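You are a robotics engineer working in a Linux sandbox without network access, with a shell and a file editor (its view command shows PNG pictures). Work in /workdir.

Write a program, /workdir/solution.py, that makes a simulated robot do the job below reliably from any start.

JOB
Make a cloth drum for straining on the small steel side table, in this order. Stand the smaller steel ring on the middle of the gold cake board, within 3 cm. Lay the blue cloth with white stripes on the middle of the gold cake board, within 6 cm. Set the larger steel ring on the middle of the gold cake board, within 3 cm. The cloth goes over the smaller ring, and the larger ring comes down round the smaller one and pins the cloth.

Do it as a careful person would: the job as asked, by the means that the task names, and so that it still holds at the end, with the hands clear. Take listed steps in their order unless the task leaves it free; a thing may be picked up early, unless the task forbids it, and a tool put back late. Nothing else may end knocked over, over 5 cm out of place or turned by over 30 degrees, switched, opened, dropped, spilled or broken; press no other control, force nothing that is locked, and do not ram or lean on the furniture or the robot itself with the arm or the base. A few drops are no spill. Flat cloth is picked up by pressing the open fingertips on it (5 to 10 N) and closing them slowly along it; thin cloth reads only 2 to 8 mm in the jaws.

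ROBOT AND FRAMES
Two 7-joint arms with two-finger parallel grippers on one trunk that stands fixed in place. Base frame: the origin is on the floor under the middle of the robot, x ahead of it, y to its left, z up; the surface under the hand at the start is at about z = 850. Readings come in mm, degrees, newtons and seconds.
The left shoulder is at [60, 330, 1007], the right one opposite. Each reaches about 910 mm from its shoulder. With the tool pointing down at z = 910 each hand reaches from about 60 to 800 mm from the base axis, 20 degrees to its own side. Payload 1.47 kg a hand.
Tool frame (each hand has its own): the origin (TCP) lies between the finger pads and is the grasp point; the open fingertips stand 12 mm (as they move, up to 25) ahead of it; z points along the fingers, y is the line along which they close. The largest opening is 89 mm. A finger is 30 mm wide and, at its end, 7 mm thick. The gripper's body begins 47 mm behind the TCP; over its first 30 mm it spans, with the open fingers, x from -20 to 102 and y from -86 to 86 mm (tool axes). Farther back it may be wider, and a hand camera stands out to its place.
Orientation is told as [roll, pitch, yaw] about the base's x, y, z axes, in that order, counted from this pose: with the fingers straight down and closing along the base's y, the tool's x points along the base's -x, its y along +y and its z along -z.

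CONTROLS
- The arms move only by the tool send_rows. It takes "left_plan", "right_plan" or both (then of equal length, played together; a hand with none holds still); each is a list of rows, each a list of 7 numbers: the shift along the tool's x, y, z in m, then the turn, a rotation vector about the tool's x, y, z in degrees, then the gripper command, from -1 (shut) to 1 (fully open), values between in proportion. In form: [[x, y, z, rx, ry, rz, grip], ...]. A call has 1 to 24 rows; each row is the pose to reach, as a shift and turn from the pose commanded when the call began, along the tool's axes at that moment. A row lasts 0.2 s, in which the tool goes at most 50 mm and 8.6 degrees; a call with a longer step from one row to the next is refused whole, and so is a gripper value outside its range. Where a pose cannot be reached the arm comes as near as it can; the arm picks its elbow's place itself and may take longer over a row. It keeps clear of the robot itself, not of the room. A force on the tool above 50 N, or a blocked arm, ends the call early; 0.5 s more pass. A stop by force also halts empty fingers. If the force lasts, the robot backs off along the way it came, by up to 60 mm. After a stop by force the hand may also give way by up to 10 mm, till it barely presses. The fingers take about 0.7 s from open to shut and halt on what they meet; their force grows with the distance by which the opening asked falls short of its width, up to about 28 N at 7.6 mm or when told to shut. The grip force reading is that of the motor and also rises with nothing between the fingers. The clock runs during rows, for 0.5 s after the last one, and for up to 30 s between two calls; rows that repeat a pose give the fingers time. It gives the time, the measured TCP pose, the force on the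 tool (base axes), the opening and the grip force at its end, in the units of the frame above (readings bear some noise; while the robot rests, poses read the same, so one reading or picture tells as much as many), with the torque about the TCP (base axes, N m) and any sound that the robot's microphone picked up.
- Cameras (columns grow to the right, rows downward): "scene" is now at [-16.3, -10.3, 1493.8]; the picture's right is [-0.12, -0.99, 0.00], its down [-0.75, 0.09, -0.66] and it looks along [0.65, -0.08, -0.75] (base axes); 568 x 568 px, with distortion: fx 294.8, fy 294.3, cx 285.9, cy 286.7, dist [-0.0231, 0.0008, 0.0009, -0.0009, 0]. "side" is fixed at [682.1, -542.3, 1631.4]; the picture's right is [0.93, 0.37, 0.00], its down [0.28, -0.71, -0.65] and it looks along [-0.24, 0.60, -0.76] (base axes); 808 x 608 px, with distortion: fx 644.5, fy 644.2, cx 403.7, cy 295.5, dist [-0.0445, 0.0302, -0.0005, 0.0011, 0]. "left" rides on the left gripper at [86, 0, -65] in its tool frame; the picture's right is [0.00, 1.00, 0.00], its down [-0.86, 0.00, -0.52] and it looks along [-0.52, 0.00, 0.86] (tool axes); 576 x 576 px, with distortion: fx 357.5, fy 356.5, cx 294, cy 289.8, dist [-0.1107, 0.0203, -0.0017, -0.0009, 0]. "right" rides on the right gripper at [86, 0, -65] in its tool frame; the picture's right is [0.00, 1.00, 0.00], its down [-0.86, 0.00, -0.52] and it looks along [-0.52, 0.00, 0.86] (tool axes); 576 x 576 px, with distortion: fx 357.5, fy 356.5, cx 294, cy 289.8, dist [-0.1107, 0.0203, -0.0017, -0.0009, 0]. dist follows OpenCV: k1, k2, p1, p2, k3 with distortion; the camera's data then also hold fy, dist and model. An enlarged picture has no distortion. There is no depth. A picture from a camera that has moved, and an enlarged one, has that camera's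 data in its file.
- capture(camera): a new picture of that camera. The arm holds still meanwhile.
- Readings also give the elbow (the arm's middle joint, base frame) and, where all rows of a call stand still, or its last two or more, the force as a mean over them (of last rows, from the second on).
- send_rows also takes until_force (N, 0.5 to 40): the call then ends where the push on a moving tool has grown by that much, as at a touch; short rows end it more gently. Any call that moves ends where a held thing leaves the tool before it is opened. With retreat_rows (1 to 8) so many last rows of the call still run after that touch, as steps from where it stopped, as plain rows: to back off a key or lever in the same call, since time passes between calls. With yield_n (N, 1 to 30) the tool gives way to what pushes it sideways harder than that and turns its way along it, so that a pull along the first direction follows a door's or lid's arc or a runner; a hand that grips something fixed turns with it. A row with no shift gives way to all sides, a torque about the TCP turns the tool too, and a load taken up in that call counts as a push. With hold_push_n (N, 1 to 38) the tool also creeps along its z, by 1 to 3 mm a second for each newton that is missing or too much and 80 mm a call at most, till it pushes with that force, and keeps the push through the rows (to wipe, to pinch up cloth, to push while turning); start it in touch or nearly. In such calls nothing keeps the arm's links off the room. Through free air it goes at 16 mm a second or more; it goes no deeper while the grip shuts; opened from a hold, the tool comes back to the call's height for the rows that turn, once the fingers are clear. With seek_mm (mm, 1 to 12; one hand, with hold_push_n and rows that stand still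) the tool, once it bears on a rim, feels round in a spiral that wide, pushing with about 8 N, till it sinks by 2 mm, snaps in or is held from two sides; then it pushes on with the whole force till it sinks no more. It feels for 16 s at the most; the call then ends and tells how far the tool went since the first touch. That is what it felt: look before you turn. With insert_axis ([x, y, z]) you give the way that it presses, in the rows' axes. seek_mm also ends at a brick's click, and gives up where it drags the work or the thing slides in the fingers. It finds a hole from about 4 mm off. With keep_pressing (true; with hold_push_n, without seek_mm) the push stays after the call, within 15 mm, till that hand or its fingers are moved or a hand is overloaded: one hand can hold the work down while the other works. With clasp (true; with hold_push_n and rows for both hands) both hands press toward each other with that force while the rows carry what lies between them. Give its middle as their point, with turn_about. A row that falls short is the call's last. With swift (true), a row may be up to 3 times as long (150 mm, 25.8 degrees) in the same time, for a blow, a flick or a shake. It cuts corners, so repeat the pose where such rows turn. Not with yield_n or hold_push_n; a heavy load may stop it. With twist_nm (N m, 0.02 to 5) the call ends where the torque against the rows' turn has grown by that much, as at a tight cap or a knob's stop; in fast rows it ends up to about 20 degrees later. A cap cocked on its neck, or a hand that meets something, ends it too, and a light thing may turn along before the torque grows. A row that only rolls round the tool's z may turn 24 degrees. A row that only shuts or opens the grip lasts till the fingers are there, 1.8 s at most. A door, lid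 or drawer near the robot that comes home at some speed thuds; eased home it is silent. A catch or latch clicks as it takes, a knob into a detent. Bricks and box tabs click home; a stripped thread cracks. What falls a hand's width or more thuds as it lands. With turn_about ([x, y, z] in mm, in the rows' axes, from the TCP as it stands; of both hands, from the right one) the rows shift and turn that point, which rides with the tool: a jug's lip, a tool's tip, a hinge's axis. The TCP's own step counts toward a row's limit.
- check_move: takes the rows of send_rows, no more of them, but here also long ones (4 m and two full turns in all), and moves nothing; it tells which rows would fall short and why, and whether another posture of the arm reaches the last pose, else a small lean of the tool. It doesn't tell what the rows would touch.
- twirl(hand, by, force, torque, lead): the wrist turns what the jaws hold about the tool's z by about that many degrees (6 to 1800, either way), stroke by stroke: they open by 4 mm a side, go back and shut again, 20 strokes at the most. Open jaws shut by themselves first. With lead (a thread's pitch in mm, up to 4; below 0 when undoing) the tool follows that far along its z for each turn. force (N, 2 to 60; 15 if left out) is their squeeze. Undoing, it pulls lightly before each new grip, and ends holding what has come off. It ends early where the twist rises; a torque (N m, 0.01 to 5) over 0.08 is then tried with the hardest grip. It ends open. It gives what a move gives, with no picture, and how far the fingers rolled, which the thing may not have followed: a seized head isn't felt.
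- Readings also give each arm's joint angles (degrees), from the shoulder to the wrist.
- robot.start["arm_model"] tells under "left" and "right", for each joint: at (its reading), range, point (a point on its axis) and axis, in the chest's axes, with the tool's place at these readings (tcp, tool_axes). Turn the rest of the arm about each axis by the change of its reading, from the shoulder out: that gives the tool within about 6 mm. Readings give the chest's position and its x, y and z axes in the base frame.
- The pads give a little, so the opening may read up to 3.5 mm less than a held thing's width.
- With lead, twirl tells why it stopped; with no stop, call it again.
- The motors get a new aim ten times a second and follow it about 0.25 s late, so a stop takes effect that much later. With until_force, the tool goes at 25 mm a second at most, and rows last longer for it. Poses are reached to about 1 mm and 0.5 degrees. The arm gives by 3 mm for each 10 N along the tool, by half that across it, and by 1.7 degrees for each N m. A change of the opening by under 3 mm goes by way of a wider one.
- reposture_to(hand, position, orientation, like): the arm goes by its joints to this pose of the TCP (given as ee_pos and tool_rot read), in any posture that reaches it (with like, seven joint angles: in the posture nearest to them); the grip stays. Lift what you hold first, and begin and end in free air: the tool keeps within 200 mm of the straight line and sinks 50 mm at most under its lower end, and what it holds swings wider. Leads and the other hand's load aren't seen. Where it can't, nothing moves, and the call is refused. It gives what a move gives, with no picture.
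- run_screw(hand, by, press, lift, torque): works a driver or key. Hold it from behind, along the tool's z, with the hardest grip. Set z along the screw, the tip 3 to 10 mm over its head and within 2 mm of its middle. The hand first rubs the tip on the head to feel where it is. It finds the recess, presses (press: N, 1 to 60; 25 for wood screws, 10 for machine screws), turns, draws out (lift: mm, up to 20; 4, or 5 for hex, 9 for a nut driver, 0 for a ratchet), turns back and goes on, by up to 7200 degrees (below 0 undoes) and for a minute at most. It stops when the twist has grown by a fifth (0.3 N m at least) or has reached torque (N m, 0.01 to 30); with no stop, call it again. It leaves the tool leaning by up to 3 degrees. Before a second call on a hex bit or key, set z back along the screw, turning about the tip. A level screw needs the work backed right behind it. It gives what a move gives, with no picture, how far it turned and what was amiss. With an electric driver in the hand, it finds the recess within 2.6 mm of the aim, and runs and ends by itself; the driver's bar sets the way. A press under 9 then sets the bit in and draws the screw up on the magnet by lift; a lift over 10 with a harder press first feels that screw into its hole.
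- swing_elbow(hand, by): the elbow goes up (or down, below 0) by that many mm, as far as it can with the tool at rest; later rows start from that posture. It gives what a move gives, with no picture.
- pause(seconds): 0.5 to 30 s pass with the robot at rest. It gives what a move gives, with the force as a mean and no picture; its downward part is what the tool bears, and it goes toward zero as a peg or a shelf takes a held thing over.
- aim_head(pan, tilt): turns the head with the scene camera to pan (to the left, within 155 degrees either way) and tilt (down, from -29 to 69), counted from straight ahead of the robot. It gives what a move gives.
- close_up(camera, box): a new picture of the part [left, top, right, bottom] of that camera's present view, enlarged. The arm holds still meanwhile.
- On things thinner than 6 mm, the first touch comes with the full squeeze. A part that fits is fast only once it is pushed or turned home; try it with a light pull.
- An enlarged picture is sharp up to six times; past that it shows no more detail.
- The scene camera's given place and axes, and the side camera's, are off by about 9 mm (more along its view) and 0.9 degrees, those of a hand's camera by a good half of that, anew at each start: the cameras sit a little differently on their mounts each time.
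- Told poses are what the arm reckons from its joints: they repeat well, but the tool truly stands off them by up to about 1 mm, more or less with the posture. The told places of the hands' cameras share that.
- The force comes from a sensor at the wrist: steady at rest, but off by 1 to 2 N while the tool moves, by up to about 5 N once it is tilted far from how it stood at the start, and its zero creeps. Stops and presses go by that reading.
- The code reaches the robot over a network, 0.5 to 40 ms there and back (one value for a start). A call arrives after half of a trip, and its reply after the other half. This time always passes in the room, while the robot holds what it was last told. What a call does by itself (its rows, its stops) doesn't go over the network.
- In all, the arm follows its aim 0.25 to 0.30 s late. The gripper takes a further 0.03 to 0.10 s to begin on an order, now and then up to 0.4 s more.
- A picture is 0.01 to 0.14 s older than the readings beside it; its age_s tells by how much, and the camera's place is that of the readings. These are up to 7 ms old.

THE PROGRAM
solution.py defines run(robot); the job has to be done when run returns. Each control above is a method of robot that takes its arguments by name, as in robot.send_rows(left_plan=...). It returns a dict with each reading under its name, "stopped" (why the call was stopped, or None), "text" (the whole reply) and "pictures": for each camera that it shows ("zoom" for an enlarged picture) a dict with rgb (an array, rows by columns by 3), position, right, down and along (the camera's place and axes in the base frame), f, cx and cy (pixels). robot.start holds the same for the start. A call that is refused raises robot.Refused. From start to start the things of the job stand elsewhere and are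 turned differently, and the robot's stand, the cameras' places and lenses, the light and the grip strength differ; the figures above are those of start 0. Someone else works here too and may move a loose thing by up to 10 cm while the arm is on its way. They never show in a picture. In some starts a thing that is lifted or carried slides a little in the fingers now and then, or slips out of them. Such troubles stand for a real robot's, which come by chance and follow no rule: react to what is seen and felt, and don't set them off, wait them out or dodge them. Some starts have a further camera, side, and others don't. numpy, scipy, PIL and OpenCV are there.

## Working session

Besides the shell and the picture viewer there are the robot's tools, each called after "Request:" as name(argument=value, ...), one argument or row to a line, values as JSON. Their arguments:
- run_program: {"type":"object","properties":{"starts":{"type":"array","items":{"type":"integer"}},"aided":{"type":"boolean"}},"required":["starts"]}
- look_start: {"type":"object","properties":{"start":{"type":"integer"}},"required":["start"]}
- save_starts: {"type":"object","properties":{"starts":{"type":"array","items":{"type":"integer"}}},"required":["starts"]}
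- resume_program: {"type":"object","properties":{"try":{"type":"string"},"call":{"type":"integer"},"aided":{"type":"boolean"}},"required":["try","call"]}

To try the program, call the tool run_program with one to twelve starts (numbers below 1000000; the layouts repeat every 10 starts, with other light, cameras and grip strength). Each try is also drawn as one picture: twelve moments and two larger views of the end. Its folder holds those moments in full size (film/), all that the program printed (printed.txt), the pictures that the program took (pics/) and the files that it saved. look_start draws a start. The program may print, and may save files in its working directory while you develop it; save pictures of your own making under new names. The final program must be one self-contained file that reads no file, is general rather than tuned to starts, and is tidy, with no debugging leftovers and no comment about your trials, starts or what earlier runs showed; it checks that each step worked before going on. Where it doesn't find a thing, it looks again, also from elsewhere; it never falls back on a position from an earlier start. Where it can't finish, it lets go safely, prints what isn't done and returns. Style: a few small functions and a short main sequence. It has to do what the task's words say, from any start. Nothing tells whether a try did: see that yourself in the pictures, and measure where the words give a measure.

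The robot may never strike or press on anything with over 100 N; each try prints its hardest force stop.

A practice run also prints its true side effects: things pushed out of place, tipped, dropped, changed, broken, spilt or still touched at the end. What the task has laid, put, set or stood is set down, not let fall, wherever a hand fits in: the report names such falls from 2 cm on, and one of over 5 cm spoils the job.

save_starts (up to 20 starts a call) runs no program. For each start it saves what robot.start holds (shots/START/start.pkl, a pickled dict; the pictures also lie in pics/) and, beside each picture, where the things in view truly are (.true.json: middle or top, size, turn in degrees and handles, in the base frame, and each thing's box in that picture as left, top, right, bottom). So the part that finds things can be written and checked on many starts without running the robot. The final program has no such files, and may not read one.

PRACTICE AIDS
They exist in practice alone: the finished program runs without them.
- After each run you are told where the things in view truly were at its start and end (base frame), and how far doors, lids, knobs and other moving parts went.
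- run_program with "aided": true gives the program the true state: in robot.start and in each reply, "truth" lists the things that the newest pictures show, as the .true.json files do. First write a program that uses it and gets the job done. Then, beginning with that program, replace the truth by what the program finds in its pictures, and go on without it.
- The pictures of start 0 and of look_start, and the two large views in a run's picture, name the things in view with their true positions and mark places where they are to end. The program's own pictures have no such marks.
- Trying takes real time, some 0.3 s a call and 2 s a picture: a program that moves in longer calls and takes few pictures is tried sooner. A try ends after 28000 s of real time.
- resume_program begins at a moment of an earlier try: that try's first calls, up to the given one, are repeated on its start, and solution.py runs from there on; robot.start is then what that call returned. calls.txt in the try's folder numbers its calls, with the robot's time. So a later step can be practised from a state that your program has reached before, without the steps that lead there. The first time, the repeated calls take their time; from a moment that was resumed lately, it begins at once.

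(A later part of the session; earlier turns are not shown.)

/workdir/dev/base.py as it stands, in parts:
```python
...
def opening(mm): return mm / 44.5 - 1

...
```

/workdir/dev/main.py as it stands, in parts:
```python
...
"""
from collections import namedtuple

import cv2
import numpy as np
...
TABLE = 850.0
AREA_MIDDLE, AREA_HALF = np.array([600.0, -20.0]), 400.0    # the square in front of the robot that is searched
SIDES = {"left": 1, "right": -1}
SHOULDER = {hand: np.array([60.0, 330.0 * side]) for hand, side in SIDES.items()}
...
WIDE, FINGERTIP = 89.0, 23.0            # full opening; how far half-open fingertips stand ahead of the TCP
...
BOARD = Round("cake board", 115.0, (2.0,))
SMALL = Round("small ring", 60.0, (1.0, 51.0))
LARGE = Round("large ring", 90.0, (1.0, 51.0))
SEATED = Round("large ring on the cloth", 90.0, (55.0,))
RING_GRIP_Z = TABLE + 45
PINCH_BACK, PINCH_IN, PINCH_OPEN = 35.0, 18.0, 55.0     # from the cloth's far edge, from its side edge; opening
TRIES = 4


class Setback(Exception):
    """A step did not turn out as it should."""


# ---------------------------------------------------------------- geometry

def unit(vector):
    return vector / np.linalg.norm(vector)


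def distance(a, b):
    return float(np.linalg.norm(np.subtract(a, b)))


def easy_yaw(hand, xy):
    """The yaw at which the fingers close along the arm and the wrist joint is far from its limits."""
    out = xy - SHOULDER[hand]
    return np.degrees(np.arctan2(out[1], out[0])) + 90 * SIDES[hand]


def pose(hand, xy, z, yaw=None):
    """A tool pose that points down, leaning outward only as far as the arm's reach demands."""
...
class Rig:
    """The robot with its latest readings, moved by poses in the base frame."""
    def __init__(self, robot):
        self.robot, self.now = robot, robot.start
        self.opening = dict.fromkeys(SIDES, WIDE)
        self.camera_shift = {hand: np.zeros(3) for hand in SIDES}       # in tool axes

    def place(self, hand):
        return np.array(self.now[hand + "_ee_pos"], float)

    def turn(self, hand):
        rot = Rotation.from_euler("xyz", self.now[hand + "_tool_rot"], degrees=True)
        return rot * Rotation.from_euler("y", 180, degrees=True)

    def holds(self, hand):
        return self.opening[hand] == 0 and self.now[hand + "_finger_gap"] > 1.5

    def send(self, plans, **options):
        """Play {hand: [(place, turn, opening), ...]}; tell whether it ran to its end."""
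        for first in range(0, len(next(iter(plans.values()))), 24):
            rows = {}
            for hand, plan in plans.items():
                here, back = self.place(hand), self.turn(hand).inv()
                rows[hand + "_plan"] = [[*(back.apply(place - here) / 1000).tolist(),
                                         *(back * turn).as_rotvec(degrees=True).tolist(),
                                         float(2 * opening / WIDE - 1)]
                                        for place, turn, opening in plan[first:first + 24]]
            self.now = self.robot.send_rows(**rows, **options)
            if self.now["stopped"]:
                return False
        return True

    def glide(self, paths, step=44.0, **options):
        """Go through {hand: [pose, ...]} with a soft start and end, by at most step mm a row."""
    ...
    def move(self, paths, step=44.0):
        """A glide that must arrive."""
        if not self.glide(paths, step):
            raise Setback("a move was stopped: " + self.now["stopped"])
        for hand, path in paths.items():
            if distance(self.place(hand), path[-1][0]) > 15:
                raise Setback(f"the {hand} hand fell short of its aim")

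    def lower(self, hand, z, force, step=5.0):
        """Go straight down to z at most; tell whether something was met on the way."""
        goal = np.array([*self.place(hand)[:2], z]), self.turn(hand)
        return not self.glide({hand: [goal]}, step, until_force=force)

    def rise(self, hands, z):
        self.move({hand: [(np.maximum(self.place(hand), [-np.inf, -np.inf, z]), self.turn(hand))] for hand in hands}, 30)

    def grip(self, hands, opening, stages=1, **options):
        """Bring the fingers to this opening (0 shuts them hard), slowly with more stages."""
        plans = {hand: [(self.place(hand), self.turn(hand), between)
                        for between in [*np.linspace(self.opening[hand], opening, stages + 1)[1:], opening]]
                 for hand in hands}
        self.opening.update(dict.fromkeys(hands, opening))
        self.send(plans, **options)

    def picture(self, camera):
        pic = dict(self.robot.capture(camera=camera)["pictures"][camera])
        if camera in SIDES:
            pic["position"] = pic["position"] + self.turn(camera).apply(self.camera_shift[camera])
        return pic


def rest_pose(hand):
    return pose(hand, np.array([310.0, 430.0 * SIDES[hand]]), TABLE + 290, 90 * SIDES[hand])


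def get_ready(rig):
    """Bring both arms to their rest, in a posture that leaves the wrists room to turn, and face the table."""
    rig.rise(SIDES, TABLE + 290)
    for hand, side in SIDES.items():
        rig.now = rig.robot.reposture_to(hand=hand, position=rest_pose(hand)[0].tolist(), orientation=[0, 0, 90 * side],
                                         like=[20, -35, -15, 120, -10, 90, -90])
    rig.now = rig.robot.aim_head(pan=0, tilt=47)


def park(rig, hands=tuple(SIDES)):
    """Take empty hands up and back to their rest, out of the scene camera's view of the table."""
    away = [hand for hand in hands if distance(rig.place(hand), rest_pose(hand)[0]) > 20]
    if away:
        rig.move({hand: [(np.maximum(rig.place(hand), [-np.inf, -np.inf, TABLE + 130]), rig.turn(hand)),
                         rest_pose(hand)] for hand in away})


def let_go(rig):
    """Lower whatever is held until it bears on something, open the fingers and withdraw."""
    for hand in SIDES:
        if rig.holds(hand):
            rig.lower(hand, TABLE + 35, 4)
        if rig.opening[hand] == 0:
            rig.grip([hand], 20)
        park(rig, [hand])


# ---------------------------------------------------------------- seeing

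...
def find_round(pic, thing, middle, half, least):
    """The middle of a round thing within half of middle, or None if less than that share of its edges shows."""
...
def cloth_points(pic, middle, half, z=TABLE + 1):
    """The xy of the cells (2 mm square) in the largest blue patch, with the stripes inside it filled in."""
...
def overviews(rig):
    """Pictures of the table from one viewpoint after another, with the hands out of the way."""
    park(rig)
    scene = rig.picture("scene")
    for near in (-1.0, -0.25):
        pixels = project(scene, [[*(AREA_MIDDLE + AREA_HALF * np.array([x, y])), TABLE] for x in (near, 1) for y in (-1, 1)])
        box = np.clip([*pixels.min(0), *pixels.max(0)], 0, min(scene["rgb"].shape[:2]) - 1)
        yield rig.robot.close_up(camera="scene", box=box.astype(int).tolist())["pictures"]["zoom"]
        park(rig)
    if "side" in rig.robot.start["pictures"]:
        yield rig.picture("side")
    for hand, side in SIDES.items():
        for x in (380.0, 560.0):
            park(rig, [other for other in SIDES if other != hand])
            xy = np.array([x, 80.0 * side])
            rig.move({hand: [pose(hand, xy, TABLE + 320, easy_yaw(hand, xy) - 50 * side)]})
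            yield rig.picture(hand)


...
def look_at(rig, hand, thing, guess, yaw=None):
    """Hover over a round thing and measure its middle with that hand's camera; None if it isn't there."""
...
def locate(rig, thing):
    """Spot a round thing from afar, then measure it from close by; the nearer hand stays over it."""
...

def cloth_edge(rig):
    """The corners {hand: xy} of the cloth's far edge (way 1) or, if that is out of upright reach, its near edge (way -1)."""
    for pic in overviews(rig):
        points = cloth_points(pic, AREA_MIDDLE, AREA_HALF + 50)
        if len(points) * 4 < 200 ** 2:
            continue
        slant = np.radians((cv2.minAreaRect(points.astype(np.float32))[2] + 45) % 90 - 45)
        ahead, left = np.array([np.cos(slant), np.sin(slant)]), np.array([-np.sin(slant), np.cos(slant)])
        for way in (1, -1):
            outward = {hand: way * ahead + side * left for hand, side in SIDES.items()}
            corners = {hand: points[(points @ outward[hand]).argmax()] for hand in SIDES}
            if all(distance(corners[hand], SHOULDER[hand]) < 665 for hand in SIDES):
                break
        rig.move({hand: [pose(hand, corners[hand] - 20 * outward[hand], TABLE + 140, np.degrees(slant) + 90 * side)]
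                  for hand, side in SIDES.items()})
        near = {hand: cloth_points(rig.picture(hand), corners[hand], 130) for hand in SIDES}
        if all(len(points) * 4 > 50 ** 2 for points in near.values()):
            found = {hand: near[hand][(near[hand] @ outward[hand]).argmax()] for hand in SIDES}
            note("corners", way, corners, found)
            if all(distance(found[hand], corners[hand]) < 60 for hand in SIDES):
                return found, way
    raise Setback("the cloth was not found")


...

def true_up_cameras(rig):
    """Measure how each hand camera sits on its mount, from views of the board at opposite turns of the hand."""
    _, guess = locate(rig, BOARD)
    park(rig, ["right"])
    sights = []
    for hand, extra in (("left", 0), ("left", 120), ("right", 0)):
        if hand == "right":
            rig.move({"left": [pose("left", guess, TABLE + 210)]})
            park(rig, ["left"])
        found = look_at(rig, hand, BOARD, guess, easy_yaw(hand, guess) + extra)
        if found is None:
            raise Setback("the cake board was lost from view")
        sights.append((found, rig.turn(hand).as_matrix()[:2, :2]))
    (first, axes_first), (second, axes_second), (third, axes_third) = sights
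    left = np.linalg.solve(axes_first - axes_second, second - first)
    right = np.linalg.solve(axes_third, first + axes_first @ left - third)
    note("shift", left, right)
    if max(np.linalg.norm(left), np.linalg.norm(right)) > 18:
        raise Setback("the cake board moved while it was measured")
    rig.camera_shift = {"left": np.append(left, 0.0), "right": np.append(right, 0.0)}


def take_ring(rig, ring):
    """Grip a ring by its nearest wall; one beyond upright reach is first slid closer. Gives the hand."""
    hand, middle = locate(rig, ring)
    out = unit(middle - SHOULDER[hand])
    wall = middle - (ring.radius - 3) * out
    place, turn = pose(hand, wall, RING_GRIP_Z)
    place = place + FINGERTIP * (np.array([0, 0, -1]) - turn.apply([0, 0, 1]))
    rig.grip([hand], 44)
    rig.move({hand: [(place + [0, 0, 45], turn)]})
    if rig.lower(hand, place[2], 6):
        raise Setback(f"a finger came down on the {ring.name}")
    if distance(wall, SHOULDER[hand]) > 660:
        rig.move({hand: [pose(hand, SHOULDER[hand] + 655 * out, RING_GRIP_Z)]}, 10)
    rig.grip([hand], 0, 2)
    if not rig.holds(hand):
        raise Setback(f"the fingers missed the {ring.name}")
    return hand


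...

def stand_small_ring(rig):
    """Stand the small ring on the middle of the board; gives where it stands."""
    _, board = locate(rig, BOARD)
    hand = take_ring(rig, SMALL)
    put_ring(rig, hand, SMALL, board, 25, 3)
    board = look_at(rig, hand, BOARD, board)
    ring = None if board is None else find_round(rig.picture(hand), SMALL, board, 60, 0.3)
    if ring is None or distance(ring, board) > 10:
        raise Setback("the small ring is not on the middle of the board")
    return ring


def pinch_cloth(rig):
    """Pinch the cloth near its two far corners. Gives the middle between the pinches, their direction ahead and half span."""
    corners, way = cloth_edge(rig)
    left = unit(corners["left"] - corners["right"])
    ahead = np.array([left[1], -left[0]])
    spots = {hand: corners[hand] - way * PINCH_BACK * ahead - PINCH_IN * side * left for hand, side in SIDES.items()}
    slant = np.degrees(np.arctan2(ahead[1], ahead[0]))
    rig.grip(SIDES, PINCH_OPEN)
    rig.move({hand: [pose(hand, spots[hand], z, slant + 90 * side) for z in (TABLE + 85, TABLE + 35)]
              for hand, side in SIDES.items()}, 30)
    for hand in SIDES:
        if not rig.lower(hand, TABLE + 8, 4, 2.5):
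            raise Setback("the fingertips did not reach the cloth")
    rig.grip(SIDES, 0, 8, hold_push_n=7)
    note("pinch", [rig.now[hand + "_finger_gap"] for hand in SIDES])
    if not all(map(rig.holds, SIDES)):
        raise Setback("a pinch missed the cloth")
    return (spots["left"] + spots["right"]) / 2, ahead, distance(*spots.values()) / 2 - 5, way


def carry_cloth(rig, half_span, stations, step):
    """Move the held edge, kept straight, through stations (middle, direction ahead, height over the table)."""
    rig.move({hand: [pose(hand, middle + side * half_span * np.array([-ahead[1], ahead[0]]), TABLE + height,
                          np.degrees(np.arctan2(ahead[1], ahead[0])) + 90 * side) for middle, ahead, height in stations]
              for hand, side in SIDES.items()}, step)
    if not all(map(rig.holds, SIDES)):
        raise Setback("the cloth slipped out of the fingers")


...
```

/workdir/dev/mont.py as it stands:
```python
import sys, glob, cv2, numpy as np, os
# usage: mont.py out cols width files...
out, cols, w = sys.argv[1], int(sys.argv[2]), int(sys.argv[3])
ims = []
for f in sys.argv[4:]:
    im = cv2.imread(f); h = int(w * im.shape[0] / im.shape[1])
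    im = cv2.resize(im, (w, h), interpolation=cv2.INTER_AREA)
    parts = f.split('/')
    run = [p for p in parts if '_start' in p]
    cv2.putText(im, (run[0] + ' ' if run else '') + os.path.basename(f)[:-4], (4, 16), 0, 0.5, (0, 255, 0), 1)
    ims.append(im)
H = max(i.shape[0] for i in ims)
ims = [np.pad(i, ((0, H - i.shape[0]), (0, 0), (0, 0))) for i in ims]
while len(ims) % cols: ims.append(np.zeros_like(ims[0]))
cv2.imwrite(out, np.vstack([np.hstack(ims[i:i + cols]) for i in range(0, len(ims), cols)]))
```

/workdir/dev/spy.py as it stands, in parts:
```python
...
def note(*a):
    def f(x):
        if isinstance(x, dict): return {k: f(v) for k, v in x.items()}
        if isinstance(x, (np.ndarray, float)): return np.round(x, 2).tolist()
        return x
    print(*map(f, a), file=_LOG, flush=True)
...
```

View /workdir/view/m.png

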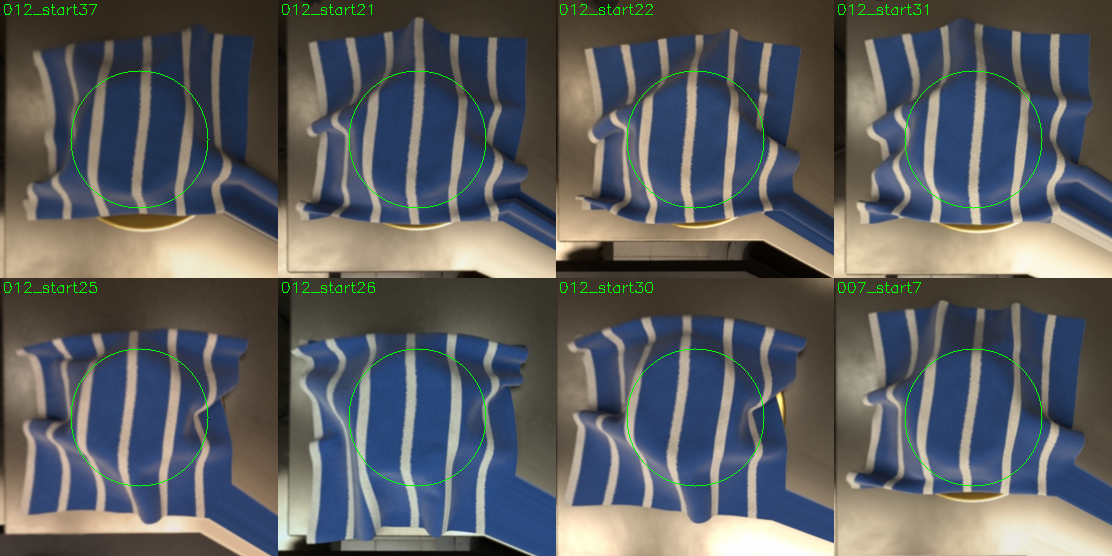

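```bash
cd /workdir/dev && cp main.py main_v2.py && python3 - <<'EOF'
s=open('main.py').read()

s=s.replace('''from collections import namedtuple
''','''from collections import namedtuple
from contextlib import suppress
''')
s=s.replace('''PINCH_BACK, PINCH_IN, PINCH_OPEN = 35.0, 18.0, 55.0     # from the cloth's far edge, from its side edge; opening
TRIES = 4
''','''CLOTH = 300.0                           # length of the cloth's sides
PINCH_BACK, PINCH_IN, PINCH_OPEN = 35.0, 18.0, 55.0     # from the edge that is lifted, from the side edge; opening
AHEAD = np.array([1.0, 0.0])
''')
s=s.replace('''    """A step did not turn out as it should."""
''','''    """A step did not turn out as it should."""


class StartOver(Setback):
    """What lies under the cloth is not where it was put."""
''')
s=s.replace('''def easy_yaw(hand, xy):
    """The yaw at which the fingers close along the arm and the wrist joint is far from its limits."""
    out = xy - SHOULDER[hand]
    return np.degrees(np.arctan2(out[1], out[0])) + 90 * SIDES[hand]
''','''def bearing(direction):
    return np.degrees(np.arctan2(direction[1], direction[0]))


def left_of(direction):
    return np.array([-direction[1], direction[0]])


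def easy_yaw(hand, xy):
    """The yaw at which the fingers close along the arm and the wrist joint is far from its limits."""
    return bearing(xy - SHOULDER[hand]) + 90 * SIDES[hand]


def closing_yaw(hand, xy, direction):
    """The yaw that closes the fingers along a direction and suits the wrist."""
    least = easy_yaw(hand, xy) + 25 * SIDES[hand] - 90
    return least + (bearing(direction) + 90 - least) % 180
''')
s=s.replace('''# in tool axes

''','''# in tool axes
        self.cloth_home = None                                          # the free place where the cloth first lay

    def call(self, control, **arguments):
        try:
            return getattr(self.robot, control)(**arguments)
        except self.robot.Refused as refusal:
            raise Setback(f"{control} was refused: {refusal}") from refusal

''')
s=s.replace("self.now = self.robot.send_rows(**rows, **options)",'self.now = self.call("send_rows", **rows, **options)')
s=s.replace('self.robot.capture(camera=camera)','self.call("capture", camera=camera)')
s=s.replace('''        rig.now = rig.robot.reposture_to(hand=hand, position=rest_pose(hand)[0].tolist(), orientation=[0, 0, 90 * side],
                                         like=[20, -35, -15, 120, -10, 90, -90])
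    rig.now = rig.robot.aim_head(pan=0, tilt=47)''','''        rig.now = rig.call("reposture_to", hand=hand, position=rest_pose(hand)[0].tolist(),
                           orientation=[0, 0, 90 * side], like=[20, -35, -15, 120, -10, 90, -90])
    rig.now = rig.call("aim_head", pan=0, tilt=47)''')
s=s.replace('rig.robot.close_up(camera="scene", box','rig.call("close_up", camera="scene", box')
a=s.index('def let_go'); b=s.index('# ---------------------------------------------------------------- seeing')
s=s[:a].rstrip()+'\n\n\n'+s[b:]

a=s.index('def cloth_edge')
s=s[:a]+'''def survey_cloth(rig):
    """The cells of the cloth from the viewpoint that first shows it, and whether it lies open."""
    for pic in overviews(rig):
        points = cloth_points(pic, AREA_MIDDLE, AREA_HALF + 50)
        if len(points) * 4 > 80 ** 2:
            note("survey", points.mean(0), len(points) * 4 / CLOTH ** 2)
            return points, len(points) * 4 > 0.78 * CLOTH ** 2
    raise Setback("the cloth was not found")


def cloth_edge(rig, points):
    """The corners {hand: xy} of the open cloth's far edge (way 1) or, if that is out of reach, its near edge (way -1)."""
    slant = np.radians((cv2.minAreaRect(points.astype(np.float32))[2] + 45) % 90 - 45)
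    ahead = np.array([np.cos(slant), np.sin(slant)])
    for way in (1, -1):
        outward = {hand: way * ahead + side * left_of(ahead) for hand, side in SIDES.items()}
        guess = {hand: points[(points @ outward[hand]).argmax()] for hand in SIDES}
        if all(distance(guess[hand], SHOULDER[hand]) < 665 for hand in SIDES):
            break
    rig.move({hand: [pose(hand, guess[hand] - 10 * outward[hand], TABLE + 140, bearing(ahead) + 90 * side)]
              for hand, side in SIDES.items()})
    corners = {}
    for hand in SIDES:
        near = cloth_points(rig.picture(hand), guess[hand], 130)
        corners[hand] = near[(near @ outward[hand]).argmax()] if len(near) * 4 > 50 ** 2 else None
        if corners[hand] is None or distance(corners[hand], guess[hand]) > 70:
            raise Setback("a corner of the cloth was not where it had been seen")
    note("corners", way, guess, corners)
    return corners, way


def cloth_tips(points):
    """The tips of a folded cloth's outline, the most like a right angle first, as (pinching spot, outward direction)."""
    tips = []
    for tip in cv2.convexHull(points.astype(np.float32))[:, 0] if len(points) else []:
        near = points[np.linalg.norm(points - tip, axis=1) < 50]
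        outward = unit(tip - near.mean(0) + 1e-6)
        tips.append((abs(len(near) * 4 / (np.pi * 50 ** 2) - 0.25), tip - 42 * outward, outward))
    tips.sort(key=lambda tip: tip[0])
    note("tips", *[(round(e, 2), *np.round(s).tolist()) for e, s, _ in tips[:8]])
    return [(spot, outward) for bluntness, spot, outward in tips if bluntness < 0.13]


def view_cloth(rig, hand, middle, height):
    """The cells of the cloth as one hand's camera sees them from this height."""
    rig.move({hand: [pose(hand, middle - [0, 35 * SIDES[hand]], TABLE + height, 90 * SIDES[hand])]})
    return cloth_points(rig.picture(hand), middle, 260)


# ---------------------------------------------------------------- handling

def take_ring(rig, hand, ring, middle):
    """Grip a ring by its nearest wall; one beyond upright reach is first slid closer."""
    out = unit(middle - SHOULDER[hand])
    wall = middle - (ring.radius - 3) * out
    place, turn = pose(hand, wall, RING_GRIP_Z)
    place = place + FINGERTIP * (np.array([0, 0, -1]) - turn.apply([0, 0, 1]))
    rig.grip([hand], 44)
    rig.move({hand: [(place + [0, 0, 45], turn)]})
    if rig.lower(hand, place[2], 6):
        raise Setback(f"a finger came down on the {ring.name}")
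    if distance(wall, SHOULDER[hand]) > 660:
        rig.move({hand: [pose(hand, SHOULDER[hand] + 655 * out, RING_GRIP_Z)]}, 10)
    rig.grip([hand], 0, 2)
    if not rig.holds(hand):
        raise Setback(f"the fingers missed the {ring.name}")


def carry_ring(rig, hand, ring, target, lift):
    """Carry the held ring at this height to the target and lower it till it bears; gives how high the hand stayed."""
    wall = target - (ring.radius - 3) * unit(target - SHOULDER[hand])
    rig.rise([hand], RING_GRIP_Z + lift)
    rig.move({hand: [pose(hand, wall, RING_GRIP_Z + lift)]}, 30)
    rig.lower(hand, RING_GRIP_Z - 5, 6, 4)
    if not rig.holds(hand):
        raise Setback(f"the {ring.name} slipped out of the fingers")
    note("bears", rig.place(hand)[2] - RING_GRIP_Z, rig.now[hand + "_finger_gap"], rig.now[hand + "_contact_force"])
    return rig.place(hand)[2] - RING_GRIP_Z


def pinch(rig, spots):
    """Press the open fingertips on the cloth at {hand: (xy, yaw)} and close them slowly along it."""
    rig.grip(spots, PINCH_OPEN)
    rig.move({hand: [pose(hand, xy, TABLE + 90, yaw)] for hand, (xy, yaw) in spots.items()}, 30)
    rig.glide({hand: [pose(hand, xy, TABLE + 38, yaw)] for hand, (xy, yaw) in spots.items()}, 5, until_force=4)
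    for hand in spots:
        if rig.now[hand + "_contact_force"][2] < 3 and not rig.lower(hand, TABLE + 8, 4, 2.5):
            raise Setback("the fingertips did not reach the cloth")
    rig.grip(spots, 0, 8, hold_push_n=7)
    note("pinch", [rig.now[hand + "_finger_gap"] for hand in spots])
    if not all(map(rig.holds, spots)):
        raise Setback("a pinch missed the cloth")


def carry_cloth(rig, span, stations, step):
    """Move both pinches, span apart, through stations (their middle, the direction ahead, height over the table)."""
    rig.move({hand: [pose(hand, middle + side * span / 2 * left_of(ahead), TABLE + height, bearing(ahead) + 90 * side)
                     for middle, ahead, height in stations] for hand, side in SIDES.items()}, step)
    if not all(map(rig.holds, SIDES)):
        raise Setback("the cloth slipped out of the fingers")


def unroll_cloth(rig, span, target, way, reach):
    """Hang the cloth from both pinches and lay it over the target, going ahead (way 1) or back till reach past it."""
    left, right = (rig.place(hand)[:2] for hand in SIDES)
    held, ahead = (left + right) / 2, -left_of(unit(left - right))
    hang = np.array([min(held[0], 400.0), held[1]])
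    carry_cloth(rig, span, [(held, ahead, 70), (0.4 * held + 0.6 * hang, AHEAD, 240), (hang, AHEAD, 340)], 25)
    carry_cloth(rig, span, [(target - 145 * way * AHEAD, AHEAD, 340)], 25)
    arc = ((-135, 275), (-50, 215), (reach - 65, 140), (reach - 15, 80), (reach, 38))
    carry_cloth(rig, span, [(target + x * way * AHEAD, AHEAD, height) for x, height in arc], 18)
    rig.grip(SIDES, 40, 2)
    rig.rise(SIDES, TABLE + 130)


def trail_cloth(rig, hand):
    """Draw the cloth that hangs from one hand out along the free place where it first lay, and keep hold of it."""
    first, last = rig.cloth_home + {"left": [[-60, -20], [80, 130]], "right": [[20, 215], [-60, -160]]}[hand]
    yaw = {"left": 90, "right": -160}[hand]
    rig.move({hand: [pose(hand, rig.place(hand)[:2], TABLE + 400, yaw), pose(hand, first, TABLE + 400, yaw)]}, 30)
    rig.move({hand: [pose(hand, first + part * (last - first), TABLE + height, yaw)
                     for part, height in ((0.25, 320), (0.7, 180), (1.0, 60))]}, 20)
    if not rig.holds(hand):
        raise Setback("the cloth slipped out of the fingers")


def let_go(rig):
    """Set down whatever is held, open the fingers and withdraw both hands."""
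    for hand in sorted(SIDES, key=rig.holds):
        if rig.holds(hand) and rig.opening["right" if hand == "left" else "left"] > 0:
            if rig.place(hand)[2] > TABLE + 150:
                trail_cloth(rig, hand)
            rig.lower(hand, TABLE + 35, 4)
        if rig.opening[hand] == 0:
            rig.grip([hand], 20)
        park(rig, [hand])


# ---------------------------------------------------------------- the steps

'''+s[s.index('def true_up_cameras'):s.index('def take_ring')]+'''def stand_small_ring(rig):
    """Stand the small ring on the middle of the board; gives where it stands."""
    _, board = locate(rig, BOARD)
    hand, ring = locate(rig, SMALL)
    if distance(ring, board) > 12:
        take_ring(rig, hand, SMALL, ring)
        carry_ring(rig, hand, SMALL, board, 62)
        rig.grip([hand], 18)
        rig.rise([hand], TABLE + 110)
        board = look_at(rig, hand, BOARD, board)
        ring = None if board is None else find_round(rig.picture(hand), SMALL, board, 60, 0.3)
        if ring is None or distance(ring, board) > 12:
            raise Setback("the small ring is not on the middle of the board")
    return ring


def open_out_cloth(rig):
    """If the cloth lies folded, trail it by one corner, pinch the next corner too and lay it flat."""
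    points, lies_open = survey_cloth(rig)
    if rig.cloth_home is None:
        rig.cloth_home = points.mean(0) + [0, 25]
    if lies_open:
        return
    points = view_cloth(rig, "right", points.mean(0), 340)
    tips = [tip for tip in cloth_tips(points) if 220 < distance(tip[0], SHOULDER["right"]) < 680]
    middle = points.mean(0) if len(points) else rig.cloth_home
    spot, outward = max(tips, key=lambda tip: distance(tip[0], middle), default=(middle, AHEAD))
    pinch(rig, {"right": (spot, closing_yaw("right", spot, outward))})
    rig.rise(["right"], TABLE + 120)
    trail_cloth(rig, "right")
    tips = [tip for tip in cloth_tips(view_cloth(rig, "left", rig.cloth_home + [0, 110], 260))
            if 185 < distance(tip[0], rig.place("right")[:2]) < 275 and distance(tip[0], SHOULDER["left"]) < 690]
    if not tips:
        raise Setback("no second corner of the folded cloth shows")
    spot, outward = tips[0]
    pinch(rig, {"left": (spot, closing_yaw("left", spot, outward))})
    unroll_cloth(rig, 236, rig.cloth_home, 1, 125)
    if not survey_cloth(rig)[1]:
        raise Setback("the cloth is still folded")


def lay_cloth(rig, drum):
    """Lift the open cloth by two corners and lay it over the small ring."""
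    corners, way = cloth_edge(rig, survey_cloth(rig)[0])
    ahead = -left_of(unit(corners["left"] - corners["right"]))
    spots = {hand: corners[hand] - way * PINCH_BACK * ahead - side * PINCH_IN * left_of(ahead)
             for hand, side in SIDES.items()}
    pinch(rig, {hand: (spots[hand], bearing(ahead) + 90 * side) for hand, side in SIDES.items()})
    unroll_cloth(rig, distance(*spots.values()) - 10, drum, way, 98)
    park(rig, ["right"])
    points = view_cloth(rig, "left", drum, 340)
    covered = (np.linalg.norm(points - drum, axis=1) < LARGE.radius).sum() * 4 / (np.pi * LARGE.radius ** 2)
    note("laid", points.mean(0) - drum, covered, len(points) * 4)
    if covered < 0.95 or distance(points.mean(0), drum) > 35:
        raise Setback("the cloth does not lie evenly over the small ring")


def set_large_ring(rig, drum):
    """Bring the large ring down round the small one, onto the cloth."""
    hand, ring = locate(rig, LARGE)
    if distance(ring, drum) > 25:
        take_ring(rig, hand, LARGE, ring)
        origin = rig.place(hand)[:2] + (LARGE.radius - 3) * unit(ring - SHOULDER[hand])
        if carry_ring(rig, hand, LARGE, drum, 88) > 38:
            carry_ring(rig, hand, LARGE, origin, 88)
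            raise StartOver("the large ring met the small one")
        rig.grip([hand], 18)
        rig.rise([hand], TABLE + 110)
        ring = look_at(rig, hand, SEATED, drum)
        if ring is None or distance(ring, drum) > 25:
            raise Setback("the large ring is not down round the small one")


def persist(rig, tries, step, *arguments):
    """Do a step, beginning it anew with empty hands after each setback."""
    for tries_left in reversed(range(tries)):
        try:
            let_go(rig)
            return step(rig, *arguments)
        except Setback as trouble:
            print(f"{step.__name__}: {trouble}")
            if not tries_left or isinstance(trouble, StartOver):
                raise


def cover_small_ring(rig):
    persist(rig, 8, open_out_cloth)
    drum = persist(rig, 5, stand_small_ring)
    lay_cloth(rig, drum)
    return drum


def run(robot):
    rig = Rig(robot)
    try:
        get_ready(rig)
        persist(rig, 4, true_up_cameras)
        for _ in range(3):
            with suppress(StartOver):
                persist(rig, 6, set_large_ring, persist(rig, 4, cover_small_ring))
                break
        else:
            raise Setback("the large ring would not go round the small one")
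    except Setback as trouble:
        print(f"The drum is not finished: {trouble}")
    with suppress(Setback):
        let_go(rig)
'''
open('main.py','w').write(s)
EOF
cat > x3.py <<'EOF'


def _run(robot):
    rig = Rig(robot)
    get_ready(rig)
    rng = np.random.default_rng(int(abs(robot.start["left_ee_pos"][0] * 10 + robot.start["pictures"]["scene"]["f"] * 100)))
    open_out_cloth(rig)
    corners, way = cloth_edge(rig, survey_cloth(rig)[0])
    ahead = -left_of(unit(corners["left"] - corners["right"]))
    spots = {hand: corners[hand] - way * PINCH_BACK * ahead - side * PINCH_IN * left_of(ahead) for hand, side in SIDES.items()}
    pinch(rig, {hand: (spots[hand], bearing(ahead) + 90 * side) for hand, side in SIDES.items()})
    held = (spots["left"] + spots["right"]) / 2
    h = rng.uniform(160, 340)
    carry_cloth(rig, 244, [(held, ahead, 70), (np.array([min(held[0], 400), held[1]]), AHEAD, h)], 25)
    lost = ["left", "right"][rng.integers(2)]
    note("LOST", lost, h)
    rig.grip([lost], 30)
    persist(rig, 6, open_out_cloth)
    park(rig)
    view_cloth(rig, "right", rig.cloth_home, 340)
EOF
cat main.py spy.py x3.py > ../solution.py; python3 -m py_compile ../solution.py
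```

```text
(no output)
```

Request:
run_program(
  starts=[0,1,2,5,7,9],
  aided=true,
)

```text
start 0: the program ran to its end; ended at 477 s after 187 calls; force stops 0; side effects: none; picture: runs/013_start0/film.png
truly, at the start (base frame, mm): second smallest mousse ring middle [680.0, 130.0, 875.0], turned -90.0 degrees; gold cake board face top [465.0, 131.0, 853.0], turned 16.0 degrees; dish cloth middle [451.0, -176.0, 851.0], its own corners [[290.0, -23.0, 851.0], [298.0, -326.0, 851.0], [602.0, -323.0, 851.0], [594.0, -21.0, 851.0]], 100% lying open; largest mousse ring middle [757.0, -65.0, 875.0], turned 106.0 degrees; gold cake board middle [465.0, 131.0, 851.0], turned 16.0 degrees
truly, at the end (base frame, mm): second smallest mousse ring middle [680.0, 130.0, 875.0], turned -90.0 degrees; gold cake board face top [465.0, 131.0, 853.0], turned 16.0 degrees; dish cloth middle [575.0, -129.0, 861.0], its own corners [[602.0, -20.0, 874.0], [543.0, -96.0, 851.0], [576.0, -315.0, 854.0], [524.0, -117.0, 851.0]], 28% lying open; largest mousse ring middle [757.0, -65.0, 875.0], turned 106.0 degrees; griddle dial middle [256.0, 632.0, 817.0], turned to 0.0 degrees (shut 0.0, open 260.0); gold cake board middle [465.0, 131.0, 851.0], turned 16.0 degrees
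truly, parts that move: griddle dial turns from 0 (shut) to 260 (open) degrees: 0 at the start, 0 to 0 on the way, 0 at the end
open_out_cloth: the cloth is still folded
open_out_cloth: no second corner of the folded cloth shows
open_out_cloth: no second corner of the folded cloth shows
open_out_cloth: the right hand fell short of its aim
open_out_cloth: the cloth is still folded
open_out_cloth: the cloth is still folded
EXC Setback('the cloth is still folded')

start 1: the program ran to its end; ended at 379 s after 154 calls; force stops 0; side effects: dish cloth is still touched; picture: runs/013_start1/film.png
truly, at the start (base frame, mm): second smallest mousse ring middle [723.0, 57.0, 875.0], turned 99.0 degrees; gold cake board face top [462.0, 90.0, 853.0], turned -158.0 degrees; dish cloth middle [501.0, -226.0, 851.0], its own corners [[340.0, -73.0, 851.0], [348.0, -376.0, 851.0], [652.0, -373.0, 851.0], [644.0, -71.0, 851.0]], 100% lying open; largest mousse ring middle [860.0, -157.0, 875.0], turned -144.0 degrees; gold cake board middle [462.0, 90.0, 851.0], turned -158.0 degrees
truly, at the end (base frame, mm): second smallest mousse ring middle [723.0, 57.0, 875.0], turned 99.0 degrees; gold cake board face top [462.0, 90.0, 853.0], turned -158.0 degrees; dish cloth middle [422.0, -306.0, 870.0], its own corners [[538.0, -291.0, 854.0], [349.0, -241.0, 851.0], [542.0, -268.0, 851.0], [404.0, -378.0, 892.0]], 27% lying open; largest mousse ring middle [860.0, -157.0, 875.0], turned -144.0 degrees; gold cake board middle [462.0, 90.0, 851.0], turned -158.0 degrees
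truly, parts that move: griddle dial turns from 0 (shut) to 260 (open) degrees: 0 at the start, 0 to 0 on the way, 0 at the end
open_out_cloth: the cloth is still folded
open_out_cloth: no second corner of the folded cloth shows
open_out_cloth: no second corner of the folded cloth shows
open_out_cloth: no second corner of the folded cloth shows
open_out_cloth: no second corner of the folded cloth shows
open_out_cloth: no second corner of the folded cloth shows
EXC Setback('no second corner of the folded cloth shows')

start 2: the program ran to its end; ended at 438 s after 169 calls; force stops 0; side effects: dish cloth is still touched; picture: runs/013_start2/film.png
truly, at the start (base frame, mm): second smallest mousse ring middle [623.0, 127.0, 875.0], turned -73.0 degrees; gold cake board face top [375.0, 125.0, 853.0], turned 175.0 degrees; dish cloth middle [451.0, -176.0, 851.0], its own corners [[290.0, -23.0, 851.0], [298.0, -326.0, 851.0], [602.0, -323.0, 851.0], [594.0, -21.0, 851.0]], 100% lying open; largest mousse ring middle [795.0, -180.0, 875.0], turned -171.0 degrees; griddle dial middle [257.0, 631.0, 817.0], turned to 0.0 degrees (shut 0.0, open 260.0); gold cake board middle [375.0, 125.0, 851.0], turned 175.0 degrees
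truly, at the end (base frame, mm): second smallest mousse ring middle [623.0, 127.0, 875.0], turned -73.0 degrees; gold cake board face top [375.0, 125.0, 853.0], turned 175.0 degrees; dish cloth middle [445.0, -230.0, 868.0], its own corners [[466.0, -210.0, 865.0], [485.0, -167.0, 855.0], [524.0, -188.0, 885.0], [376.0, -343.0, 880.0]], 27% lying open; largest mousse ring middle [795.0, -180.0, 875.0], turned -171.0 degrees; gold cake board middle [375.0, 125.0, 851.0], turned 175.0 degrees
truly, parts that move: griddle dial turns from 0 (shut) to 260 (open) degrees: 0 at the start, 0 to 0 on the way, 0 at the end
open_out_cloth: no second corner of the folded cloth shows
open_out_cloth: the cloth is still folded
open_out_cloth: no second corner of the folded cloth shows
open_out_cloth: the cloth is still folded
open_out_cloth: the cloth is still folded
open_out_cloth: no second corner of the folded cloth shows
EXC Setback('no second corner of the folded cloth shows')

start 5: the program ran to its end; ended at 468 s after 185 calls; force stops 0; side effects: none; picture: runs/013_start5/film.png
truly, at the start (base frame, mm): second smallest mousse ring middle [585.0, 65.0, 875.0], turned 179.0 degrees; gold cake board face top [348.0, 130.0, 853.0], turned -95.0 degrees; dish cloth middle [401.0, -176.0, 851.0], its own corners [[240.0, -23.0, 851.0], [248.0, -326.0, 851.0], [552.0, -323.0, 851.0], [544.0, -21.0, 851.0]], 100% lying open; largest mousse ring middle [816.0, -219.0, 875.0], turned -131.0 degrees; gold cake board middle [348.0, 130.0, 851.0], turned -95.0 degrees
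truly, at the end (base frame, mm): second smallest mousse ring middle [590.0, 71.0, 875.0], turned -179.0 degrees; gold cake board face top [348.0, 130.0, 853.0], turned -95.0 degrees; dish cloth middle [514.0, -186.0, 863.0], its own corners [[515.0, -206.0, 856.0], [536.0, -309.0, 870.0], [358.0, -170.0, 851.0], [562.0, -53.0, 851.0]], 44% lying open; largest mousse ring middle [816.0, -219.0, 875.0], turned -131.0 degrees; griddle dial middle [207.0, 631.0, 817.0], turned to 0.0 degrees (shut 0.0, open 260.0); gold cake board middle [348.0, 130.0, 851.0], turned -95.0 degrees
truly, parts that move: griddle dial turns from 0 (shut) to 260 (open) degrees: 0 at the start, 0 to 0 on the way, 0 at the end
open_out_cloth: the cloth is still folded
open_out_cloth: the right hand fell short of its aim
open_out_cloth: the cloth is still folded
open_out_cloth: no second corner of the folded cloth shows
open_out_cloth: no second corner of the folded cloth shows
open_out_cloth: the cloth is still folded
EXC Setback('the cloth is still folded')

start 7: the program ran to its end; ended at 253 s after 129 calls; force stops 0; side effects: dish cloth on the floor; picture: runs/013_start7/film.png
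truly, at the start (base frame, mm): second smallest mousse ring middle [749.0, 80.0, 875.0], turned -53.0 degrees; gold cake board face top [480.0, 80.0, 853.0], turned -90.0 degrees; dish cloth middle [501.0, -226.0, 851.0], its own corners [[340.0, -73.0, 851.0], [348.0, -376.0, 851.0], [652.0, -373.0, 851.0], [644.0, -71.0, 851.0]], 100% lying open; largest mousse ring middle [864.0, -226.0, 875.0], turned 166.0 degrees; gold cake board middle [480.0, 80.0, 851.0], turned -90.0 degrees
truly, at the end (base frame, mm): second smallest mousse ring middle [749.0, 80.0, 875.0], turned -53.0 degrees; gold cake board face top [480.0, 80.0, 853.0], turned -90.0 degrees; dish cloth middle [340.0, -589.0, 10.0], its own corners [[208.0, -703.0, 3.0], [336.0, -750.0, 1.0], [467.0, -504.0, 1.0], [305.0, -432.0, 1.0]], 53% lying open; largest mousse ring middle [864.0, -226.0, 875.0], turned 166.0 degrees; griddle dial middle [307.0, 581.0, 817.0], turned to 0.0 degrees (shut 0.0, open 260.0); gold cake board middle [480.0, 80.0, 851.0], turned -90.0 degrees
truly, parts that move: griddle dial turns from 0 (shut) to 260 (open) degrees: 0 at the start, 0 to 0 on the way, 0 at the end
open_out_cloth: a move was stopped: stopped in row 4 (right hand): the held thing left the tool; the commanded pose is now the measured one
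open_out_cloth: no second corner of the folded cloth shows
open_out_cloth: the cloth was not found
open_out_cloth: the cloth was not found
open_out_cloth: the cloth was not found
open_out_cloth: the cloth was not found
EXC Setback('the cloth was not found')

start 9: the program ran to its end; ended at 183 s after 109 calls; force stops 0; side effects: dish cloth on the floor; picture: runs/013_start9/film.png
truly, at the start (base frame, mm): second smallest mousse ring middle [623.0, 67.0, 875.0], turned -7.0 degrees; gold cake board face top [408.0, 121.0, 853.0], turned -90.0 degrees; dish cloth middle [401.0, -176.0, 851.0], its own corners [[240.0, -23.0, 851.0], [248.0, -326.0, 851.0], [552.0, -323.0, 851.0], [544.0, -21.0, 851.0]], 100% lying open; largest mousse ring middle [820.0, 28.0, 875.0], turned -96.0 degrees; gold cake board middle [408.0, 121.0, 851.0], turned -90.0 degrees
truly, at the end (base frame, mm): second smallest mousse ring middle [623.0, 67.0, 875.0], turned -7.0 degrees; gold cake board face top [408.0, 121.0, 853.0], turned -90.0 degrees; dish cloth middle [381.0, -467.0, 15.0], its own corners [[463.0, -592.0, 3.0], [342.0, -601.0, 1.0], [390.0, -521.0, 2.0], [415.0, -380.0, 1.0]], 34% lying open; largest mousse ring middle [820.0, 28.0, 875.0], turned -96.0 degrees; griddle dial middle [207.0, 631.0, 817.0], turned to 0.0 degrees (shut 0.0, open 260.0); gold cake board middle [408.0, 121.0, 851.0], turned -90.0 degrees
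truly, parts that move: griddle dial turns from 0 (shut) to 260 (open) degrees: 0 at the start, 0 to 0 on the way, 0 at the end
open_out_cloth: a move was stopped: stopped in row 13 (right hand): the held thing left the tool; the commanded pose is now the measured one
open_out_cloth: the cloth was not found
open_out_cloth: the cloth was not found
open_out_cloth: the cloth was not found
open_out_cloth: the cloth was not found
open_out_cloth: the cloth was not found
EXC Setback('the cloth was not found')
```

```bash
cd /workdir; for s in 9 7; do echo == $s; sed -n '/^LOST/,$p' runs/013_start$s/log.txt | grep -B4 -A3 "left the tool" | cut -c1-170 | head -12; done; for s in 0 1 2 5; do echo == $s; grep "^LOST\|^survey\|^pinch" runs/013_start$s/log.txt | awk '{printf "%s ", ($1=="survey")? "S" $NF : $0}'; echo; done; python3 dev/mont.py view/m.png 6 215 $(for s in 0 1 2 5; do ls runs/013_start$s/pics/*_{left,right}.png | sort | tail -n +5 | head -6; done)
```

```text
== 9
      ~ cloth -> [387.0, -187.0, 858.0] 0.45 [[454.0, -11.0, 851.0], [398.0, -205.0, 851.0], [365.0, -324.0, 852.0], [475.0, -104.0, 857.0]]
pinch [8.1]
#37 t=86.7 send_rows  R[361.5, -320.0, 966.4] g8.1 Fz-0.1 
      ~ cloth -> [384.0, -203.0, 873.0] 0.41 [[449.0, -31.0, 851.0], [397.0, -225.0, 851.0], [364.0, -324.0, 942.0], [474.0, -128.0, 856.0]]
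#38 t=89.8 send_rows  R[361.4, -319.0, 1129.6] g0.0 Fz0.1 STOP stopped in row 13 (right hand): the held thing left the tool; the commanded pose is now the measured one
      ~ cloth -> [360.0, -322.0, 836.0] 0.3 [[441.0, -176.0, 851.0], [329.0, -360.0, 833.0], [376.0, -336.0, 690.0], [448.0, -294.0, 860.0]]
#39 t=91.0 send_rows  R[361.7, -319.3, 1129.3] g20.1 Fz0.1 
      ~ cloth -> [399.0, -422.0, 97.0] 0.28 [[469.0, -585.0, 8.0], [349.0, -466.0, 205.0], [416.0, -381.0, 193.0], [415.0, -380.0, 1.0]]
== 7
      ~ cloth -> [420.0, -243.0, 865.0] 0.29 [[459.0, -367.0, 887.0], [410.0, -173.0, 857.0], [462.0, -183.0, 854.0], [493.0, -207.0, 883.0]]
pinch [8.0]
#46 t=114.3 send_rows  L[406.2, -158.6, 1113.4] g6.4 Fz0.3 R[409.6, -380.2, 1117.5] g6.8 Fz0.1 
      ~ cloth -> [400.0, -243.0, 1085.0] 0.21 [[431.0, -345.0, 1098.0], [389.0, -221.0, 1060.0], [406.0, -142.0, 1082.0], [448.0, -128.0, 1115.0]]
#47 t=115.6 send_rows  L[406.4, -143.9, 1170.6] g6.4 Fz-0.3 R[402.1, -393.6, 1171.9] g0.0 Fz0.9 STOP stopped in row 4 (right hand): the held thing left the tool; the comm
      ~ cloth -> [407.0, -168.0, 1044.0] 0.08 [[384.0, -128.0, 867.0], [371.0, -202.0, 922.0], [407.0, -130.0, 1138.0], [431.0, -90.0, 1159.0]]
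#48 t=117.0 send_rows  R[402.4, -393.6, 1171.3] g20.0 Fz0.3 
      ~ cloth -> [405.0, -157.0, 1041.0] 0.07 [[451.0, -111.0, 871.0], [362.0, -157.0, 918.0], [407.0, -130.0, 1137.0], [411.0, -85.0, 1158.0]]
== 0
S0.93 S0.93 pinch [8.0, 8.4] LOST left 324.65 S0.37 pinch [8.4] pinch [7.2] S0.27 S0.27 pinch [8.4] S0.21 pinch [8.4] S0.18 pinch [8.0] pinch [6.8] S0.23 pinch [8.4] pinch [7.6] S0.23 S0.23 pinch [8.0] pinch [8.0] S0.24 
== 1
S0.92 S0.92 pinch [7.6, 8.0] LOST left 318.46 S0.33 pinch [8.0] pinch [7.6] S0.16 S0.15 pinch [8.0] S0.2 pinch [7.6] S0.27 pinch [7.2] S0.19 pinch [8.4] S0.19 pinch [6.8] 
== 2
S0.95 S0.95 pinch [7.2, 2.4] LOST right 293.14 S0.28 pinch [5.5] S0.24 pinch [3.6] pinch [4.0] S0.23 S0.23 pinch [7.6] S0.22 pinch [8.8] pinch [7.9] S0.31 S0.31 pinch [6.8] pinch [8.4] S0.27 S0.27 pinch [8.8] 
== 5
S0.93 S0.93 pinch [2.5, 2.5] LOST right 306.44 S0.2 pinch [8.7] pinch [3.1] S0.38 S0.38 pinch [7.3] pinch [7.6] S0.32 pinch [7.6] pinch [3.1] S0.21 S0.21 pinch [8.1] S0.22 pinch [8.4] S0.21 pinch [8.4] pinch [3.1] S0.43 
```

View /workdir/view/m.png

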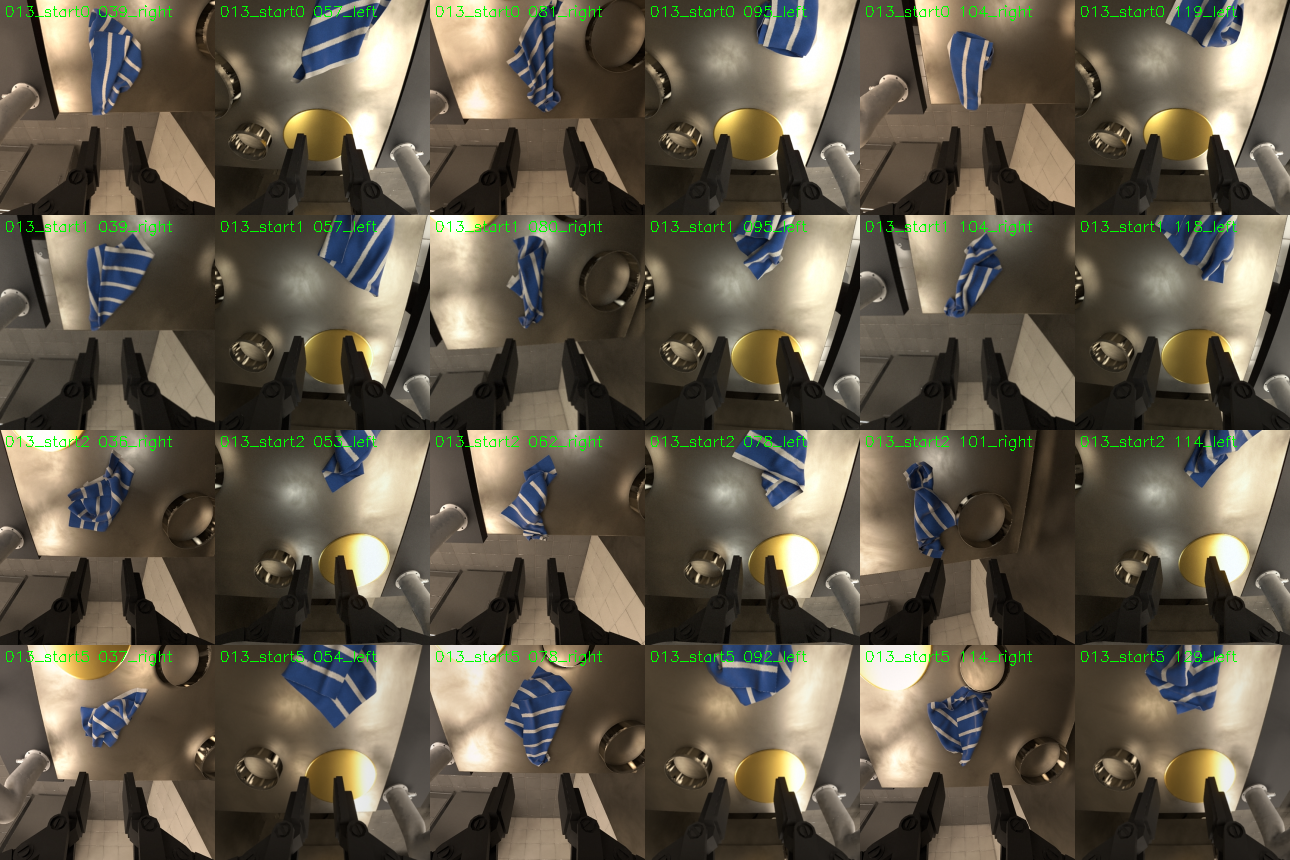

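```bash
cd /workdir/dev; cat > x4.py <<'EOF'


def _run(robot):
    global PINCH_OPEN, PINCH_BACK
    rig = Rig(robot)
    get_ready(rig)
    open_out_cloth(rig)
    for k in range(6):
        PINCH_OPEN, PINCH_BACK = ((55.0, 35.0), (72.0, 44.0))[(k + int(robot.start["pictures"]["scene"]["f"] * 100)) % 2]
        try:
            pts, ok = survey_cloth(rig)
            if not ok:
                note("CYC notopen"); break
            corners, way = cloth_edge(rig, pts)
            ahead = -left_of(unit(corners["left"] - corners["right"]))
            spots = {hand: corners[hand] - way * PINCH_BACK * ahead - side * PINCH_IN * left_of(ahead) for hand, side in SIDES.items()}
            pinch(rig, {hand: (spots[hand], bearing(ahead) + 90 * side) for hand, side in SIDES.items()})
            g0 = [rig.now[h + "_finger_gap"] for h in SIDES]
            unroll_cloth(rig, distance(*spots.values()) - 10, rig.cloth_home - [0, 15], way, 160 - PINCH_BACK)
            note("CYC ok", PINCH_OPEN, way, g0)
        except Setback as e:
            note("CYC FAIL", PINCH_OPEN, str(e)[:80])
            if "missed" not in str(e): break
            let_go(rig)
EOF
cat main.py spy.py x4.py > ../solution.py
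```

```text
(no output)
```

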